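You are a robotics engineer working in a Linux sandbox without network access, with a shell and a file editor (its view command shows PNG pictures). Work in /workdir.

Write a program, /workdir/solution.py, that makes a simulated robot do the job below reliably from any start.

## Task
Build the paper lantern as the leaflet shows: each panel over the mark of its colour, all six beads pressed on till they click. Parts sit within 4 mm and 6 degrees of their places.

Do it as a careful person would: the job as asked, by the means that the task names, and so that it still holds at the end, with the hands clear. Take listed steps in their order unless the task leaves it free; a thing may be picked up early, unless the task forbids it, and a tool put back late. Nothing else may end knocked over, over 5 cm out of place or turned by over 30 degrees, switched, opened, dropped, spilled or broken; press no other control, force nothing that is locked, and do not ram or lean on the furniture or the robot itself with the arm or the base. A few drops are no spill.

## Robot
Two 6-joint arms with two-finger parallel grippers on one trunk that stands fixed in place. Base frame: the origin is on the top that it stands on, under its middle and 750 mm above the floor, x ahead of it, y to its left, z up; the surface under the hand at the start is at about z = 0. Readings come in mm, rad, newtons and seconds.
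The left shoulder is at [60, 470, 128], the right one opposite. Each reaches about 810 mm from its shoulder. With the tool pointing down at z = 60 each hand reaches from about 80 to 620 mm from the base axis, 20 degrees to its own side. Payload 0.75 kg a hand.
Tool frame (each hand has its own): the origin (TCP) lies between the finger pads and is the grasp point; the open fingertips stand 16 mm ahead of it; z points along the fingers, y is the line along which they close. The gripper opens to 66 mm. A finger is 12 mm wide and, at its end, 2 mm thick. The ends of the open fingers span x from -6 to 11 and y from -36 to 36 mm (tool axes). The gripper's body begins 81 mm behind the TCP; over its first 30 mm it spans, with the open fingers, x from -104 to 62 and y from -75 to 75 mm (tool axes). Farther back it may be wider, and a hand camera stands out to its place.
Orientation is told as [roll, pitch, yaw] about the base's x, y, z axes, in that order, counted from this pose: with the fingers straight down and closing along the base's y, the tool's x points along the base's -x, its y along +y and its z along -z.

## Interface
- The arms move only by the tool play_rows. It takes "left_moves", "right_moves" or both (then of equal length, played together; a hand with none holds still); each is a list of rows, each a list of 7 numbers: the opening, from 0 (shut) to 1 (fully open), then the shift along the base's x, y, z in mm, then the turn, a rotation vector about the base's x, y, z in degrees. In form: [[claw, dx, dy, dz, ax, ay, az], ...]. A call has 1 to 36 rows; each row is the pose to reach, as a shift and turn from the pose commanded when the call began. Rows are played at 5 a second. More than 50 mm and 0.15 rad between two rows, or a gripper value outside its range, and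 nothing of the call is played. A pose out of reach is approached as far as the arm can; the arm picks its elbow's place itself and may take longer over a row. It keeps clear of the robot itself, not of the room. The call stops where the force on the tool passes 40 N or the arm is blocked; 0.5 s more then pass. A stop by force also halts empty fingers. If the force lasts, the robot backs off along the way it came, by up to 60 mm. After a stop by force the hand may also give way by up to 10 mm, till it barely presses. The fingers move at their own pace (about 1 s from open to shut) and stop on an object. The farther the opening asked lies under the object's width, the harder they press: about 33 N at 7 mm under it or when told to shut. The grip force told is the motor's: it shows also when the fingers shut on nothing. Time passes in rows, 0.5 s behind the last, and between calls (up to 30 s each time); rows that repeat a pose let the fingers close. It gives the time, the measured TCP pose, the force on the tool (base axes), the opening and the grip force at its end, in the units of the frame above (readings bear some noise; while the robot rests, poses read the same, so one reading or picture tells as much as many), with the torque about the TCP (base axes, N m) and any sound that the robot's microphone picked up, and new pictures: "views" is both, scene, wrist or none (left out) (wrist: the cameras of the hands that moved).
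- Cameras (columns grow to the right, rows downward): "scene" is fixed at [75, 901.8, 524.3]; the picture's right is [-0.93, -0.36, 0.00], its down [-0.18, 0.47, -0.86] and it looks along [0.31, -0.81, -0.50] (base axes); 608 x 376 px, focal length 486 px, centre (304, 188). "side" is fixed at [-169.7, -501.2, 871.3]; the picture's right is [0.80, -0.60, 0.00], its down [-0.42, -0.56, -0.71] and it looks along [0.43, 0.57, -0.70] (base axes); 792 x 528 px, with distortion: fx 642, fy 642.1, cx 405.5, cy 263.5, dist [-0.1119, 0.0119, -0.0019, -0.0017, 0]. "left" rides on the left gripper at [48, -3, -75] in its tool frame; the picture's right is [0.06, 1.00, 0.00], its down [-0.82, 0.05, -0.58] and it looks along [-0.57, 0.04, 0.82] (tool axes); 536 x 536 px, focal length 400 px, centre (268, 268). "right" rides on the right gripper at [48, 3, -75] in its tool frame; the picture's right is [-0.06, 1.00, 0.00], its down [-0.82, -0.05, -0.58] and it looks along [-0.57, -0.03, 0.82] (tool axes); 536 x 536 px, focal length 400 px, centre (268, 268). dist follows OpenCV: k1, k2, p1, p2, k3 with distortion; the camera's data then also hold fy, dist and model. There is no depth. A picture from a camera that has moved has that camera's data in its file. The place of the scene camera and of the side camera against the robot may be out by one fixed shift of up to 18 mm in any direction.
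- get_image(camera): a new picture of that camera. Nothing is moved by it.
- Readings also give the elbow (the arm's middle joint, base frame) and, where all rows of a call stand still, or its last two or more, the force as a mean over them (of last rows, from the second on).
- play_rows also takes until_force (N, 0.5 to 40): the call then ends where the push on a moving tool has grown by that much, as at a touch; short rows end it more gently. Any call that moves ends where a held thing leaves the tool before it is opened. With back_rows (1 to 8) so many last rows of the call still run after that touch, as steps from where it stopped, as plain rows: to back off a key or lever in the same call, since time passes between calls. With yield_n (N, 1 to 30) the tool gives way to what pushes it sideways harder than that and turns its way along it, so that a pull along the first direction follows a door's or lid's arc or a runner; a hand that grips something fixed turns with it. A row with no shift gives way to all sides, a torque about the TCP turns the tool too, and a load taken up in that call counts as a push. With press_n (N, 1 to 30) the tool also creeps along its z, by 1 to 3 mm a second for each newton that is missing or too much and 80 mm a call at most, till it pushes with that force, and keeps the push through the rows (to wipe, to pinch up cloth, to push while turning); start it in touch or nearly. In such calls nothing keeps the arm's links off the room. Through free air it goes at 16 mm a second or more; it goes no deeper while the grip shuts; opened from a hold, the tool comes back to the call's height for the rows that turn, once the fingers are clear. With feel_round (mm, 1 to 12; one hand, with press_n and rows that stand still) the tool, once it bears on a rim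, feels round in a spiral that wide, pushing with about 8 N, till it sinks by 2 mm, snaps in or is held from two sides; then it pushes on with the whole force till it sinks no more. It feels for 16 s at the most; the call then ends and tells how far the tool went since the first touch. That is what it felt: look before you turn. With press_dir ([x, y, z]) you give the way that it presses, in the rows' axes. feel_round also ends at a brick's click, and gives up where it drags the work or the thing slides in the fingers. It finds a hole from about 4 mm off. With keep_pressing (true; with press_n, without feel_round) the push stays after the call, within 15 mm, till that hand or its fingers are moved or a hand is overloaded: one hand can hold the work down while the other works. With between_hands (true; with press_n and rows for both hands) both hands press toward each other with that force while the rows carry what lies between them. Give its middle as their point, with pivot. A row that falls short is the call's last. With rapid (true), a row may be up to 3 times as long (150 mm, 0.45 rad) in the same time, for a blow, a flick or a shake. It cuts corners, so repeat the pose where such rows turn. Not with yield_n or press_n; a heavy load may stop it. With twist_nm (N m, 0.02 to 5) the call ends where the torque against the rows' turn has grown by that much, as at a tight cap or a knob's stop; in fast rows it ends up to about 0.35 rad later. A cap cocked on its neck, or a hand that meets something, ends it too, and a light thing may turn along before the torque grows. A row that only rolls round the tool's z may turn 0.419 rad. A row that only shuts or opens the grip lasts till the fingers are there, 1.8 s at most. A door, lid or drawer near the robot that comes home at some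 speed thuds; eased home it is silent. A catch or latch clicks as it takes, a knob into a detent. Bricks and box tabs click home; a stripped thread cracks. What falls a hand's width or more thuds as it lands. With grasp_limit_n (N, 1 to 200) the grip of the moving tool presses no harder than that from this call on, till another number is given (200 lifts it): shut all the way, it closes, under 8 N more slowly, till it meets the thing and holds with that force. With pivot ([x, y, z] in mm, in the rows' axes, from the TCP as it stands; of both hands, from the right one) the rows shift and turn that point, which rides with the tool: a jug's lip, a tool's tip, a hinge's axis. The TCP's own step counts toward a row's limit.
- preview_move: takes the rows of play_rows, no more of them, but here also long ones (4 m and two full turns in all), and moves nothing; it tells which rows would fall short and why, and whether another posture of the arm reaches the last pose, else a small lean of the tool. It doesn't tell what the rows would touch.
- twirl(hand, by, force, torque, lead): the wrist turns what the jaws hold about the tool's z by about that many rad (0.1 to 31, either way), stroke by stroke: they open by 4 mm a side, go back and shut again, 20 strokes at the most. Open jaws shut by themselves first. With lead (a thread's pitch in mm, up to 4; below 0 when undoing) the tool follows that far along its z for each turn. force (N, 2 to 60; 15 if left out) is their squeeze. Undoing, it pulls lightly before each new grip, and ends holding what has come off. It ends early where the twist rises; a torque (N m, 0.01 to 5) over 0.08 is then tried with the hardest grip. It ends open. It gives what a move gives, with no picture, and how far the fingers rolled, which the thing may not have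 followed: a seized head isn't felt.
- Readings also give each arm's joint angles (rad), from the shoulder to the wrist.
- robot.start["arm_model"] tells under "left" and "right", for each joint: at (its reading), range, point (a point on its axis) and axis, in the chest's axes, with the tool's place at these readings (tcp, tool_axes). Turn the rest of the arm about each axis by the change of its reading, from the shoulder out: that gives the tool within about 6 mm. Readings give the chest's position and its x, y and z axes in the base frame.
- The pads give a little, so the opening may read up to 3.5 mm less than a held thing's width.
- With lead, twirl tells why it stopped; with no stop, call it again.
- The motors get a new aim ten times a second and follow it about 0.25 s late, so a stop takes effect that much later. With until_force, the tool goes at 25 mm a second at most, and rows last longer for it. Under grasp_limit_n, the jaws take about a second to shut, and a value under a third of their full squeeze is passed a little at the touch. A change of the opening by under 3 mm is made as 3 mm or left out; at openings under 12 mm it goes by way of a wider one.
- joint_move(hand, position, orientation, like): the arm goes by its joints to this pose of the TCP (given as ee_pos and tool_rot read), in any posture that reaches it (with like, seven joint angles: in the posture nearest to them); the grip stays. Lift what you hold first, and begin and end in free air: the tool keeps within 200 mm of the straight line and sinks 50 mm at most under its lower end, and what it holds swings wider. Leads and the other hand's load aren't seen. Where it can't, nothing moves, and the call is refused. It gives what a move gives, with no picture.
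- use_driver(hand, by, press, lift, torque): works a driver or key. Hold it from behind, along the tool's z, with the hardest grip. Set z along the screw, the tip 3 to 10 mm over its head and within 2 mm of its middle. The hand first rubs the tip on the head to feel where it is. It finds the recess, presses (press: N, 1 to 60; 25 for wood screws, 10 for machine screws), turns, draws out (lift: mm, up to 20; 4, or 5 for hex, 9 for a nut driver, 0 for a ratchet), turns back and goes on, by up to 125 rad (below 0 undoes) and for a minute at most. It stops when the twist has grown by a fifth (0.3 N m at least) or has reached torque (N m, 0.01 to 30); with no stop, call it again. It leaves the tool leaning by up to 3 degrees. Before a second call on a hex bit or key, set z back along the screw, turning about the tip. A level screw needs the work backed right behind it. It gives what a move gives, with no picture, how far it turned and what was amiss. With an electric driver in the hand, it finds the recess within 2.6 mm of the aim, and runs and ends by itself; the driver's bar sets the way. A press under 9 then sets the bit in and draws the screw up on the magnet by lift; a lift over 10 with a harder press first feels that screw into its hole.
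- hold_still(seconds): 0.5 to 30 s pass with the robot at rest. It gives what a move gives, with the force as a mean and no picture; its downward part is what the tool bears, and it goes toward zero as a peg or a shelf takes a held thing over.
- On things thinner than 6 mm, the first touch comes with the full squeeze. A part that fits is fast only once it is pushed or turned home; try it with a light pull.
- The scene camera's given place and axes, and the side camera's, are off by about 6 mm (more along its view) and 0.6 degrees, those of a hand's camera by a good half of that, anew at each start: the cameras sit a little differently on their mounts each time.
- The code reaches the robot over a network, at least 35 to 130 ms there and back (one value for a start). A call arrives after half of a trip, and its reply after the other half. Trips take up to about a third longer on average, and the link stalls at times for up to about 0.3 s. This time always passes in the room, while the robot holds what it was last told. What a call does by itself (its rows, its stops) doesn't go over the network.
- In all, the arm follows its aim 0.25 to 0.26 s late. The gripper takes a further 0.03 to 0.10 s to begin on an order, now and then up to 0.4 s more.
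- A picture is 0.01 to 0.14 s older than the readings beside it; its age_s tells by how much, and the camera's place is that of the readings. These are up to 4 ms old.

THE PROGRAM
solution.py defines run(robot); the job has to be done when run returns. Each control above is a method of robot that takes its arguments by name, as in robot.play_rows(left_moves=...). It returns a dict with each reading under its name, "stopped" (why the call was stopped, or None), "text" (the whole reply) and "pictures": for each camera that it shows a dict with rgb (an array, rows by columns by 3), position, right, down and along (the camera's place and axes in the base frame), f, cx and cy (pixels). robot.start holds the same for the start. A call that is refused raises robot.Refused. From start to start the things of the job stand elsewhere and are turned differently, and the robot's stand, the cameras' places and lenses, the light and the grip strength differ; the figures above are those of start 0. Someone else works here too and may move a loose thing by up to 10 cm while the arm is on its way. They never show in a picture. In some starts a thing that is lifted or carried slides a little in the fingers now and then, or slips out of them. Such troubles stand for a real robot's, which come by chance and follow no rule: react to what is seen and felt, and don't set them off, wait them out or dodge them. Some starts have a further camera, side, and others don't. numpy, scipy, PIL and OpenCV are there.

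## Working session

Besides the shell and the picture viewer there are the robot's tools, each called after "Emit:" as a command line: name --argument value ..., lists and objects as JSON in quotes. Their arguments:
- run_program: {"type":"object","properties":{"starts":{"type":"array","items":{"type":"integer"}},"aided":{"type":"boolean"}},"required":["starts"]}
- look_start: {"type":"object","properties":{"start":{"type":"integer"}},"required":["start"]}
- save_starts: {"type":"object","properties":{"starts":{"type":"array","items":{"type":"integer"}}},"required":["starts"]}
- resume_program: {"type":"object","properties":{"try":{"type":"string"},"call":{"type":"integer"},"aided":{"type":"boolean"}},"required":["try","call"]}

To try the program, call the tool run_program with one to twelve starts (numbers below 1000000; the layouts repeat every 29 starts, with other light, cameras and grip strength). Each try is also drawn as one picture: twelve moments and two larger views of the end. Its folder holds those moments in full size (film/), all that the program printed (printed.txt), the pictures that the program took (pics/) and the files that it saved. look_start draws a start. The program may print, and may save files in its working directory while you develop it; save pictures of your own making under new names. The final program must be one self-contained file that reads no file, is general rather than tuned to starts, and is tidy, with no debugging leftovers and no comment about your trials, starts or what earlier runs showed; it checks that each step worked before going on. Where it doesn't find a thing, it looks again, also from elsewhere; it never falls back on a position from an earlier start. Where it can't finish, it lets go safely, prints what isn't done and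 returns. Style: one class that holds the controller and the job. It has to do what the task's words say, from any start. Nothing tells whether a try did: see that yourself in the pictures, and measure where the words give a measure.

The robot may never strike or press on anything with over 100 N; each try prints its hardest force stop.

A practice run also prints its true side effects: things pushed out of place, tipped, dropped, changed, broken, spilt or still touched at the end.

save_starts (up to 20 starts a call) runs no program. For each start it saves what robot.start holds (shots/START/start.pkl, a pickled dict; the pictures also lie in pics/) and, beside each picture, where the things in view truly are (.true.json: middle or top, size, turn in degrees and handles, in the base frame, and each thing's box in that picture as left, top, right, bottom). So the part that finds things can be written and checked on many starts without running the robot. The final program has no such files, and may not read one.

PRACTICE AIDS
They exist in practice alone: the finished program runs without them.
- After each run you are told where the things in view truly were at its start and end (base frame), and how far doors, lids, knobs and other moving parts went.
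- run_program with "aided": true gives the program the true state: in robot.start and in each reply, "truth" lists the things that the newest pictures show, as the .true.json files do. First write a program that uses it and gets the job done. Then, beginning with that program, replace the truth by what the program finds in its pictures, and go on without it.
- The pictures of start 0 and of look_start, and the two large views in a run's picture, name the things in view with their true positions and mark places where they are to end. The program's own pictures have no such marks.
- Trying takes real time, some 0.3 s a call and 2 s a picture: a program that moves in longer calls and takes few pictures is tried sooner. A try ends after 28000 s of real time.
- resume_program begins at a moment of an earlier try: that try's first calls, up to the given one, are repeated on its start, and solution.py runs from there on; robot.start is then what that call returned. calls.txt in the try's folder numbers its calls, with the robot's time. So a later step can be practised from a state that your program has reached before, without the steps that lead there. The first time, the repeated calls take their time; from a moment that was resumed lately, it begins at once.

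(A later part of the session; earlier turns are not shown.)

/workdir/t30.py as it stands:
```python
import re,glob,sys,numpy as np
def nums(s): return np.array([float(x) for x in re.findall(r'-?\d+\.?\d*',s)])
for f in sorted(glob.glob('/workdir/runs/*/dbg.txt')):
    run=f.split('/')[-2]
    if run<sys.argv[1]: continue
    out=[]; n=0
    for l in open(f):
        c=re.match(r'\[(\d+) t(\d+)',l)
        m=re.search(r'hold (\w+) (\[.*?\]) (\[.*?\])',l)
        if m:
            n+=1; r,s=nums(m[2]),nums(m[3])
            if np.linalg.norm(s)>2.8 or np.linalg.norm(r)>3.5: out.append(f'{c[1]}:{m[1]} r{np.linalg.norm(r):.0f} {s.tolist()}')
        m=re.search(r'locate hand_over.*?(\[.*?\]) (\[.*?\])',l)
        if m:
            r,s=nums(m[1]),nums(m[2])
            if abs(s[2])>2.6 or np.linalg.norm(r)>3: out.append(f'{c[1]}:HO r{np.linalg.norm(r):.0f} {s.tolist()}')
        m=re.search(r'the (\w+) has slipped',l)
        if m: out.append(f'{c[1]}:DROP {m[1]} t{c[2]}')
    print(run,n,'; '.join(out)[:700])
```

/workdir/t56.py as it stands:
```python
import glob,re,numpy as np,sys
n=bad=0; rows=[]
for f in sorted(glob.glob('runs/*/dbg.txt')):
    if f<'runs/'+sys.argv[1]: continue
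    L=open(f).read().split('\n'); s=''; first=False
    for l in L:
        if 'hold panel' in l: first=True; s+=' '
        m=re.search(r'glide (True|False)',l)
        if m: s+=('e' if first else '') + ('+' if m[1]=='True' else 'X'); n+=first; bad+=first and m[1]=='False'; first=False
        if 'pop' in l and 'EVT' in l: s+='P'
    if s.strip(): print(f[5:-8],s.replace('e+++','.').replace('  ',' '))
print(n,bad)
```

Emit:
run_program --starts '[239,250,255,260,236,235,238,242]'

```text
start 239: the program ran to its end; ended at 1486 s after 808 calls; force stops 0; side effects: none; picture: runs/075_start239/film.png
truly, at the start (base frame, mm): lantern base middle [301.0, 127.0, 20.0], turned -90.0 degrees; bamboo post middle [470.0, 455.0, 90.0], turned -90.0 degrees; bamboo post middle [470.0, 380.0, 90.0], turned -90.0 degrees; bamboo post middle [470.0, 305.0, 90.0], turned -90.0 degrees; bamboo post middle [410.0, 455.0, 90.0], turned -90.0 degrees; bamboo post middle [410.0, 380.0, 90.0], turned -90.0 degrees; bamboo post middle [410.0, 305.0, 90.0], turned -90.0 degrees; battery candle middle [332.0, 347.0, 42.0], turned 4.0 degrees; lantern roof middle [181.0, -183.0, 30.0], turned 179.0 degrees; red lantern panel middle [479.0, -115.0, 84.0], turned -92.0 degrees; yellow lantern panel middle [433.0, -113.0, 84.0], turned -92.0 degrees; green lantern panel middle [387.0, -111.0, 84.0], turned -92.0 degrees; red lantern panel middle [429.0, -203.0, 84.0], turned -92.0 degrees; yellow lantern panel middle [383.0, -201.0, 84.0], turned -92.0 degrees; green lantern panel middle [475.0, -205.0, 84.0], turned -92.0 degrees; gold bead middle [286.0, 277.0, 18.0], turned 124.0 degrees
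truly, at the end (base frame, mm): lantern base middle [301.0, 127.0, 20.0], turned -90.0 degrees; bamboo post middle [230.0, 168.0, 90.0], turned -161.0 degrees; bamboo post middle [230.0, 86.0, 90.0], turned -140.0 degrees; bamboo post middle [300.0, 45.0, 90.0], turned -140.0 degrees; bamboo post middle [302.0, 209.0, 90.0], turned -141.0 degrees; bamboo post middle [372.0, 167.0, 90.0], turned -120.0 degrees; bamboo post middle [372.0, 85.0, 90.0], turned -120.0 degrees; battery candle middle [302.0, 126.0, 66.0], turned -23.0 degrees; lantern roof middle [301.0, 127.0, 174.0], turned -151.0 degrees; red lantern panel middle [230.0, 127.0, 100.0], turned -91.0 degrees; yellow lantern panel middle [337.0, 188.0, 100.0], turned -30.0 degrees; green lantern panel middle [336.0, 65.0, 100.0], turned 28.0 degrees; red lantern panel middle [372.0, 125.0, 100.0], turned -91.0 degrees; yellow lantern panel middle [265.0, 66.0, 100.0], turned -30.0 degrees; green lantern panel middle [266.0, 189.0, 100.0], turned 29.0 degrees; gold bead middle [372.0, 84.0, 170.0], turned 112.0 degrees
Trouble 215 the roof has slipped out of the fingers
Trouble 753 the panel is not where it was
The lantern is built.

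start 250: the program ran to its end; ended at 1417 s after 811 calls; force stops 0; side effects: none; picture: runs/075_start250/film.png
truly, at the start (base frame, mm): lantern base middle [240.0, 178.0, 20.0], turned 101.0 degrees; bamboo post middle [464.0, 507.0, 90.0], turned -90.0 degrees; bamboo post middle [463.0, 432.0, 90.0], turned -90.0 degrees; bamboo post middle [463.0, 357.0, 90.0], turned -90.0 degrees; bamboo post middle [404.0, 507.0, 90.0], turned -90.0 degrees; bamboo post middle [403.0, 432.0, 90.0], turned -90.0 degrees; bamboo post middle [403.0, 357.0, 90.0], turned -90.0 degrees; battery candle middle [213.0, 398.0, 42.0], turned 138.0 degrees; lantern roof middle [262.0, -93.0, 30.0], turned 5.0 degrees; red lantern panel middle [489.0, -35.0, 84.0], turned -90.0 degrees; yellow lantern panel middle [443.0, -35.0, 84.0], turned -90.0 degrees; green lantern panel middle [397.0, -35.0, 84.0], turned -90.0 degrees; red lantern panel middle [443.0, -125.0, 84.0], turned -90.0 degrees; yellow lantern panel middle [397.0, -125.0, 84.0], turned -90.0 degrees; green lantern panel middle [489.0, -125.0, 84.0], turned -90.0 degrees; gold bead middle [424.0, 470.0, 18.0], turned 121.0 degrees
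truly, at the end (base frame, mm): lantern base middle [240.0, 178.0, 20.0], turned 101.0 degrees; bamboo post middle [224.0, 258.0, 90.0], turned -129.0 degrees; bamboo post middle [301.0, 231.0, 90.0], turned -129.0 degrees; bamboo post middle [317.0, 151.0, 90.0], turned -123.0 degrees; bamboo post middle [162.0, 204.0, 90.0], turned -149.0 degrees; bamboo post middle [177.0, 123.0, 90.0], turned -169.0 degrees; bamboo post middle [255.0, 97.0, 90.0], turned -132.0 degrees; battery candle middle [239.0, 177.0, 66.0], turned 140.0 degrees; lantern roof middle [239.0, 178.0, 174.0], turned 41.0 degrees; red lantern panel middle [169.0, 164.0, 100.0], turned -78.0 degrees; yellow lantern panel middle [262.0, 245.0, 100.0], turned -18.0 degrees; green lantern panel middle [286.0, 125.0, 100.0], turned -139.0 degrees; red lantern panel middle [309.0, 190.0, 100.0], turned -80.0 degrees; yellow lantern panel middle [216.0, 111.0, 100.0], turned -19.0 degrees; green lantern panel middle [193.0, 232.0, 100.0], turned -139.0 degrees; gold bead middle [223.0, 258.0, 170.0], turned 33.0 degrees
The lantern is built.

start 255: the program ran to its end; ended at 1271 s after 721 calls; force stops 0; side effects: none; picture: runs/075_start255/film.png
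truly, at the start (base frame, mm): lantern base middle [271.0, 240.0, 20.0], turned -99.0 degrees; bamboo post middle [470.0, 555.0, 90.0], turned -90.0 degrees; bamboo post middle [470.0, 480.0, 90.0], turned -90.0 degrees; bamboo post middle [470.0, 405.0, 90.0], turned -90.0 degrees; bamboo post middle [410.0, 555.0, 90.0], turned -90.0 degrees; bamboo post middle [410.0, 480.0, 90.0], turned -90.0 degrees; bamboo post middle [410.0, 405.0, 90.0], turned -90.0 degrees; battery candle middle [201.0, 615.0, 34.0], turned 85.0 degrees; lantern roof middle [233.0, -39.0, 30.0], turned 0.0 degrees; red lantern panel middle [475.0, -13.0, 84.0], turned -86.0 degrees; yellow lantern panel middle [429.0, -17.0, 84.0], turned -86.0 degrees; green lantern panel middle [383.0, -20.0, 84.0], turned -86.0 degrees; red lantern panel middle [436.0, -106.0, 84.0], turned -86.0 degrees; yellow lantern panel middle [390.0, -110.0, 84.0], turned -86.0 degrees; green lantern panel middle [482.0, -103.0, 84.0], turned -86.0 degrees; gold bead middle [287.0, 463.0, 18.0], turned -155.0 degrees
truly, at the end (base frame, mm): lantern base middle [271.0, 240.0, 20.0], turned -99.0 degrees; bamboo post middle [206.0, 292.0, 90.0], turned -153.0 degrees; bamboo post middle [194.0, 210.0, 90.0], turned -156.0 degrees; bamboo post middle [258.0, 159.0, 90.0], turned -143.0 degrees; bamboo post middle [283.0, 322.0, 90.0], turned -144.0 degrees; bamboo post middle [347.0, 270.0, 90.0], turned -129.0 degrees; bamboo post middle [334.0, 189.0, 90.0], turned -129.0 degrees; battery candle middle [270.0, 239.0, 66.0], turned -43.0 degrees; lantern roof middle [270.0, 240.0, 174.0], turned 21.0 degrees; red lantern panel middle [201.0, 251.0, 100.0], turned -99.0 degrees; yellow lantern panel middle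 [314.0, 296.0, 100.0], turned -38.0 degrees; green lantern panel middle [296.0, 174.0, 100.0], turned 21.0 degrees; red lantern panel middle [340.0, 229.0, 100.0], turned -99.0 degrees; yellow lantern panel middle [226.0, 185.0, 100.0], turned -38.0 degrees; green lantern panel middle [244.0, 307.0, 100.0], turned 21.0 degrees; gold bead middle [347.0, 270.0, 170.0], turned 172.0 degrees
Trouble 538 no clear way
The lantern is built.

start 260: the program ran to its end; ended at 1312 s after 707 calls; force stops 0; side effects: none; picture: runs/075_start260/film.png
truly, at the start (base frame, mm): lantern base middle [276.0, 177.0, 20.0], turned -75.0 degrees; bamboo post middle [470.0, 505.0, 90.0], turned -90.0 degrees; bamboo post middle [470.0, 430.0, 90.0], turned -90.0 degrees; bamboo post middle [470.0, 355.0, 90.0], turned -90.0 degrees; bamboo post middle [410.0, 505.0, 90.0], turned -90.0 degrees; bamboo post middle [410.0, 430.0, 90.0], turned -90.0 degrees; bamboo post middle [410.0, 355.0, 90.0], turned -90.0 degrees; battery candle middle [265.0, 447.0, 42.0], turned 20.0 degrees; lantern roof middle [275.0, -109.0, 30.0], turned -91.0 degrees; red lantern panel middle [480.0, -66.0, 84.0], turned -91.0 degrees; yellow lantern panel middle [434.0, -66.0, 84.0], turned -91.0 degrees; green lantern panel middle [388.0, -65.0, 84.0], turned -91.0 degrees; red lantern panel middle [433.0, -156.0, 84.0], turned -91.0 degrees; yellow lantern panel middle [387.0, -155.0, 84.0], turned -91.0 degrees; green lantern panel middle [479.0, -156.0, 84.0], turned -91.0 degrees; gold bead middle [279.0, 330.0, 18.0], turned 153.0 degrees
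truly, at the end (base frame, mm): lantern base middle [276.0, 177.0, 20.0], turned -75.0 degrees; bamboo post middle [254.0, 256.0, 90.0], turned -125.0 degrees; bamboo post middle [333.0, 236.0, 90.0], turned -125.0 degrees; bamboo post middle [356.0, 157.0, 90.0], turned -141.0 degrees; bamboo post middle [197.0, 198.0, 90.0], turned -145.0 degrees; bamboo post middle [219.0, 119.0, 90.0], turned -145.0 degrees; bamboo post middle [298.0, 98.0, 90.0], turned -135.0 degrees; battery candle middle [275.0, 177.0, 66.0], turned -25.0 degrees; lantern roof middle [276.0, 178.0, 174.0], turned -75.0 degrees; red lantern panel middle [207.0, 158.0, 100.0], turned -75.0 degrees; yellow lantern panel middle [294.0, 246.0, 100.0], turned -14.0 degrees; green lantern panel middle [327.0, 128.0, 100.0], turned -134.0 degrees; red lantern panel middle [345.0, 196.0, 100.0], turned -75.0 degrees; yellow lantern panel middle [258.0, 109.0, 100.0], turned -15.0 degrees; green lantern panel middle [225.0, 227.0, 100.0], turned -134.0 degrees; gold bead middle [298.0, 98.0, 170.0], turned 50.0 degrees
The lantern is built.

start 236: the program ran to its end; ended at 1581 s after 972 calls; force stops 0; side effects: none; picture: runs/075_start236/film.png
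truly, at the start (base frame, mm): lantern base middle [221.0, 70.0, 20.0], turned 11.0 degrees; bamboo post middle [470.0, 455.0, 90.0], turned -90.0 degrees; bamboo post middle [470.0, 380.0, 90.0], turned -90.0 degrees; bamboo post middle [470.0, 305.0, 90.0], turned -90.0 degrees; bamboo post middle [410.0, 455.0, 90.0], turned -90.0 degrees; bamboo post middle [410.0, 380.0, 90.0], turned -90.0 degrees; bamboo post middle [410.0, 305.0, 90.0], turned -90.0 degrees; battery candle middle [210.0, 282.0, 42.0], turned -98.0 degrees; lantern roof middle [253.0, -251.0, 30.0], turned 85.0 degrees; red lantern panel middle [469.0, -122.0, 84.0], turned -89.0 degrees; yellow lantern panel middle [423.0, -122.0, 84.0], turned -89.0 degrees; green lantern panel middle [377.0, -123.0, 84.0], turned -89.0 degrees; red lantern panel middle [424.0, -212.0, 84.0], turned -89.0 degrees; yellow lantern panel middle [378.0, -213.0, 84.0], turned -89.0 degrees; green lantern panel middle [470.0, -212.0, 84.0], turned -89.0 degrees; gold bead middle [362.0, 474.0, 18.0], turned -166.0 degrees
truly, at the end (base frame, mm): lantern base middle [221.0, 70.0, 20.0], turned 11.0 degrees; bamboo post middle [247.0, 147.0, 90.0], turned -139.0 degrees; bamboo post middle [140.0, 54.0, 90.0], turned -163.0 degrees; bamboo post middle [194.0, -7.0, 90.0], turned -159.0 degrees; bamboo post middle [167.0, 132.0, 90.0], turned -159.0 degrees; bamboo post middle [302.0, 85.0, 90.0], turned -139.0 degrees; bamboo post middle [274.0, 8.0, 90.0], turned -138.0 degrees; battery candle middle [221.0, 69.0, 66.0], turned -107.0 degrees; lantern roof middle [221.0, 69.0, 174.0], turned -109.0 degrees; red lantern panel middle [208.0, 139.0, 100.0], turned 11.0 degrees; yellow lantern panel middle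 [154.0, 93.0, 100.0], turned -109.0 degrees; green lantern panel middle [167.0, 23.0, 100.0], turned -48.0 degrees; red lantern panel middle [235.0, 0.0, 100.0], turned 11.0 degrees; yellow lantern panel middle [288.0, 46.0, 100.0], turned -108.0 degrees; green lantern panel middle [273.0, 116.0, 100.0], turned -49.0 degrees; gold bead middle [167.0, 131.0, 170.0], turned 131.0 degrees
Trouble 286 out of reach
Trouble 913 the panel is not where it was
Trouble 937 no clear way
The lantern is built.

start 235: the program ran to its end; ended at 1444 s after 767 calls; force stops 0; side effects: none; picture: runs/075_start235/film.png
truly, at the start (base frame, mm): lantern base middle [267.0, 190.0, 20.0], turned 92.0 degrees; bamboo post middle [470.0, 505.0, 90.0], turned -90.0 degrees; bamboo post middle [470.0, 430.0, 90.0], turned -90.0 degrees; bamboo post middle [470.0, 355.0, 90.0], turned -90.0 degrees; bamboo post middle [410.0, 505.0, 90.0], turned -90.0 degrees; bamboo post middle [410.0, 430.0, 90.0], turned -90.0 degrees; bamboo post middle [410.0, 355.0, 90.0], turned -90.0 degrees; battery candle middle [193.0, 343.0, 42.0], turned 91.0 degrees; lantern roof middle [268.0, -157.0, 30.0], turned 97.0 degrees; red lantern panel middle [484.0, -42.0, 84.0], turned -91.0 degrees; yellow lantern panel middle [438.0, -41.0, 84.0], turned -91.0 degrees; green lantern panel middle [392.0, -41.0, 84.0], turned -91.0 degrees; red lantern panel middle [437.0, -131.0, 84.0], turned -91.0 degrees; yellow lantern panel middle [391.0, -131.0, 84.0], turned -91.0 degrees; green lantern panel middle [483.0, -132.0, 84.0], turned -91.0 degrees; gold bead middle [348.0, 391.0, 18.0], turned 128.0 degrees
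truly, at the end (base frame, mm): lantern base middle [267.0, 190.0, 20.0], turned 92.0 degrees; bamboo post middle [194.0, 230.0, 90.0], turned -139.0 degrees; bamboo post middle [197.0, 148.0, 90.0], turned -159.0 degrees; bamboo post middle [269.0, 109.0, 90.0], turned -138.0 degrees; bamboo post middle [264.0, 273.0, 90.0], turned -139.0 degrees; bamboo post middle [336.0, 234.0, 90.0], turned -138.0 degrees; bamboo post middle [338.0, 152.0, 90.0], turned -118.0 degrees; battery candle middle [267.0, 190.0, 66.0], turned 108.0 degrees; lantern roof middle [266.0, 191.0, 174.0], turned 92.0 degrees; red lantern panel middle [195.0, 189.0, 100.0], turned -89.0 degrees; yellow lantern panel middle [300.0, 253.0, 100.0], turned -28.0 degrees; green lantern panel middle [304.0, 131.0, 100.0], turned 32.0 degrees; red lantern panel middle [337.0, 193.0, 100.0], turned -89.0 degrees; yellow lantern panel middle [233.0, 129.0, 100.0], turned -28.0 degrees; green lantern panel middle [228.0, 252.0, 100.0], turned 32.0 degrees; gold bead middle [338.0, 152.0, 170.0], turned 159.0 degrees
Trouble 151 the candle is not where it was
Trouble 180 the candle is not where it was
Trouble 310 the bead is not where it was
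The lantern is built.

start 238: the program ran to its end; ended at 1345 s after 778 calls; force stops 0; side effects: none; picture: runs/075_start238/film.png
truly, at the start (base frame, mm): lantern base middle [230.0, 141.0, 20.0], turned -6.0 degrees; bamboo post middle [470.0, 505.0, 90.0], turned -90.0 degrees; bamboo post middle [470.0, 430.0, 90.0], turned -90.0 degrees; bamboo post middle [470.0, 355.0, 90.0], turned -90.0 degrees; bamboo post middle [410.0, 505.0, 90.0], turned -90.0 degrees; bamboo post middle [410.0, 430.0, 90.0], turned -90.0 degrees; bamboo post middle [410.0, 355.0, 90.0], turned -90.0 degrees; battery candle middle [194.0, 495.0, 42.0], turned 144.0 degrees; lantern roof middle [204.0, -118.0, 30.0], turned 17.0 degrees; red lantern panel middle [462.0, -65.0, 84.0], turned -85.0 degrees; yellow lantern panel middle [417.0, -69.0, 84.0], turned -85.0 degrees; green lantern panel middle [371.0, -73.0, 84.0], turned -85.0 degrees; red lantern panel middle [424.0, -159.0, 84.0], turned -85.0 degrees; yellow lantern panel middle [379.0, -163.0, 84.0], turned -85.0 degrees; green lantern panel middle [470.0, -155.0, 84.0], turned -85.0 degrees; gold bead middle [224.0, 563.0, 10.0], turned 130.0 degrees
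truly, at the end (base frame, mm): lantern base middle [230.0, 141.0, 20.0], turned -6.0 degrees; bamboo post middle [197.0, 216.0, 90.0], turned -156.0 degrees; bamboo post middle [278.0, 207.0, 90.0], turned -136.0 degrees; bamboo post middle [311.0, 132.0, 90.0], turned -133.0 degrees; bamboo post middle [149.0, 150.0, 90.0], turned -176.0 degrees; bamboo post middle [182.0, 74.0, 90.0], turned -156.0 degrees; bamboo post middle [263.0, 65.0, 90.0], turned -140.0 degrees; battery candle middle [230.0, 140.0, 66.0], turned -48.0 degrees; lantern roof middle [230.0, 141.0, 174.0], turned 54.0 degrees; red lantern panel middle [237.0, 212.0, 100.0], turned -6.0 degrees; yellow lantern panel middle [172.0, 182.0, 100.0], turned -126.0 degrees; green lantern panel middle [294.0, 170.0, 100.0], turned -66.0 degrees; red lantern panel middle [222.0, 71.0, 100.0], turned -6.0 degrees; yellow lantern panel middle [287.0, 98.0, 100.0], turned -126.0 degrees; green lantern panel middle [164.0, 113.0, 100.0], turned -66.0 degrees; gold bead middle [197.0, 216.0, 170.0], turned 34.0 degrees
The lantern is built.

start 242: the program ran to its end; ended at 1390 s after 857 calls; force stops 0; side effects: none; picture: runs/075_start242/film.png
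truly, at the start (base frame, mm): lantern base middle [226.0, 150.0, 20.0], turned -106.0 degrees; bamboo post middle [455.0, 496.0, 90.0], turned -93.0 degrees; bamboo post middle [451.0, 421.0, 90.0], turned -93.0 degrees; bamboo post middle [447.0, 347.0, 90.0], turned -93.0 degrees; bamboo post middle [395.0, 500.0, 90.0], turned -93.0 degrees; bamboo post middle [391.0, 425.0, 90.0], turned -93.0 degrees; bamboo post middle [387.0, 350.0, 90.0], turned -93.0 degrees; battery candle middle [205.0, 386.0, 42.0], turned 167.0 degrees; lantern roof middle [194.0, -119.0, 30.0], turned 106.0 degrees; red lantern panel middle [467.0, -65.0, 84.0], turned -87.0 degrees; yellow lantern panel middle [421.0, -68.0, 84.0], turned -87.0 degrees; green lantern panel middle [375.0, -70.0, 84.0], turned -87.0 degrees; red lantern panel middle [426.0, -157.0, 84.0], turned -87.0 degrees; yellow lantern panel middle [380.0, -160.0, 84.0], turned -87.0 degrees; green lantern panel middle [472.0, -155.0, 84.0], turned -87.0 degrees; gold bead middle [241.0, 336.0, 18.0], turned 55.0 degrees
truly, at the end (base frame, mm): lantern base middle [226.0, 150.0, 20.0], turned -106.0 degrees; bamboo post middle [169.0, 208.0, 90.0], turned -156.0 degrees; bamboo post middle [146.0, 130.0, 90.0], turned -156.0 degrees; bamboo post middle [203.0, 71.0, 90.0], turned -156.0 degrees; bamboo post middle [248.0, 229.0, 90.0], turned -136.0 degrees; bamboo post middle [306.0, 169.0, 90.0], turned -133.0 degrees; bamboo post middle [283.0, 90.0, 90.0], turned -136.0 degrees; battery candle middle [226.0, 149.0, 66.0], turned 17.0 degrees; lantern roof middle [226.0, 149.0, 174.0], turned 134.0 degrees; red lantern panel middle [157.0, 168.0, 100.0], turned -106.0 degrees; yellow lantern panel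 middle [277.0, 199.0, 100.0], turned -46.0 degrees; green lantern panel middle [243.0, 81.0, 100.0], turned 14.0 degrees; red lantern panel middle [294.0, 130.0, 100.0], turned -106.0 degrees; yellow lantern panel middle [175.0, 100.0, 100.0], turned -45.0 degrees; green lantern panel middle [208.0, 219.0, 100.0], turned 14.0 degrees; gold bead middle [283.0, 90.0, 170.0], turned 36.0 degrees
Trouble 371 the bead is not where it was
The lantern is built.
```

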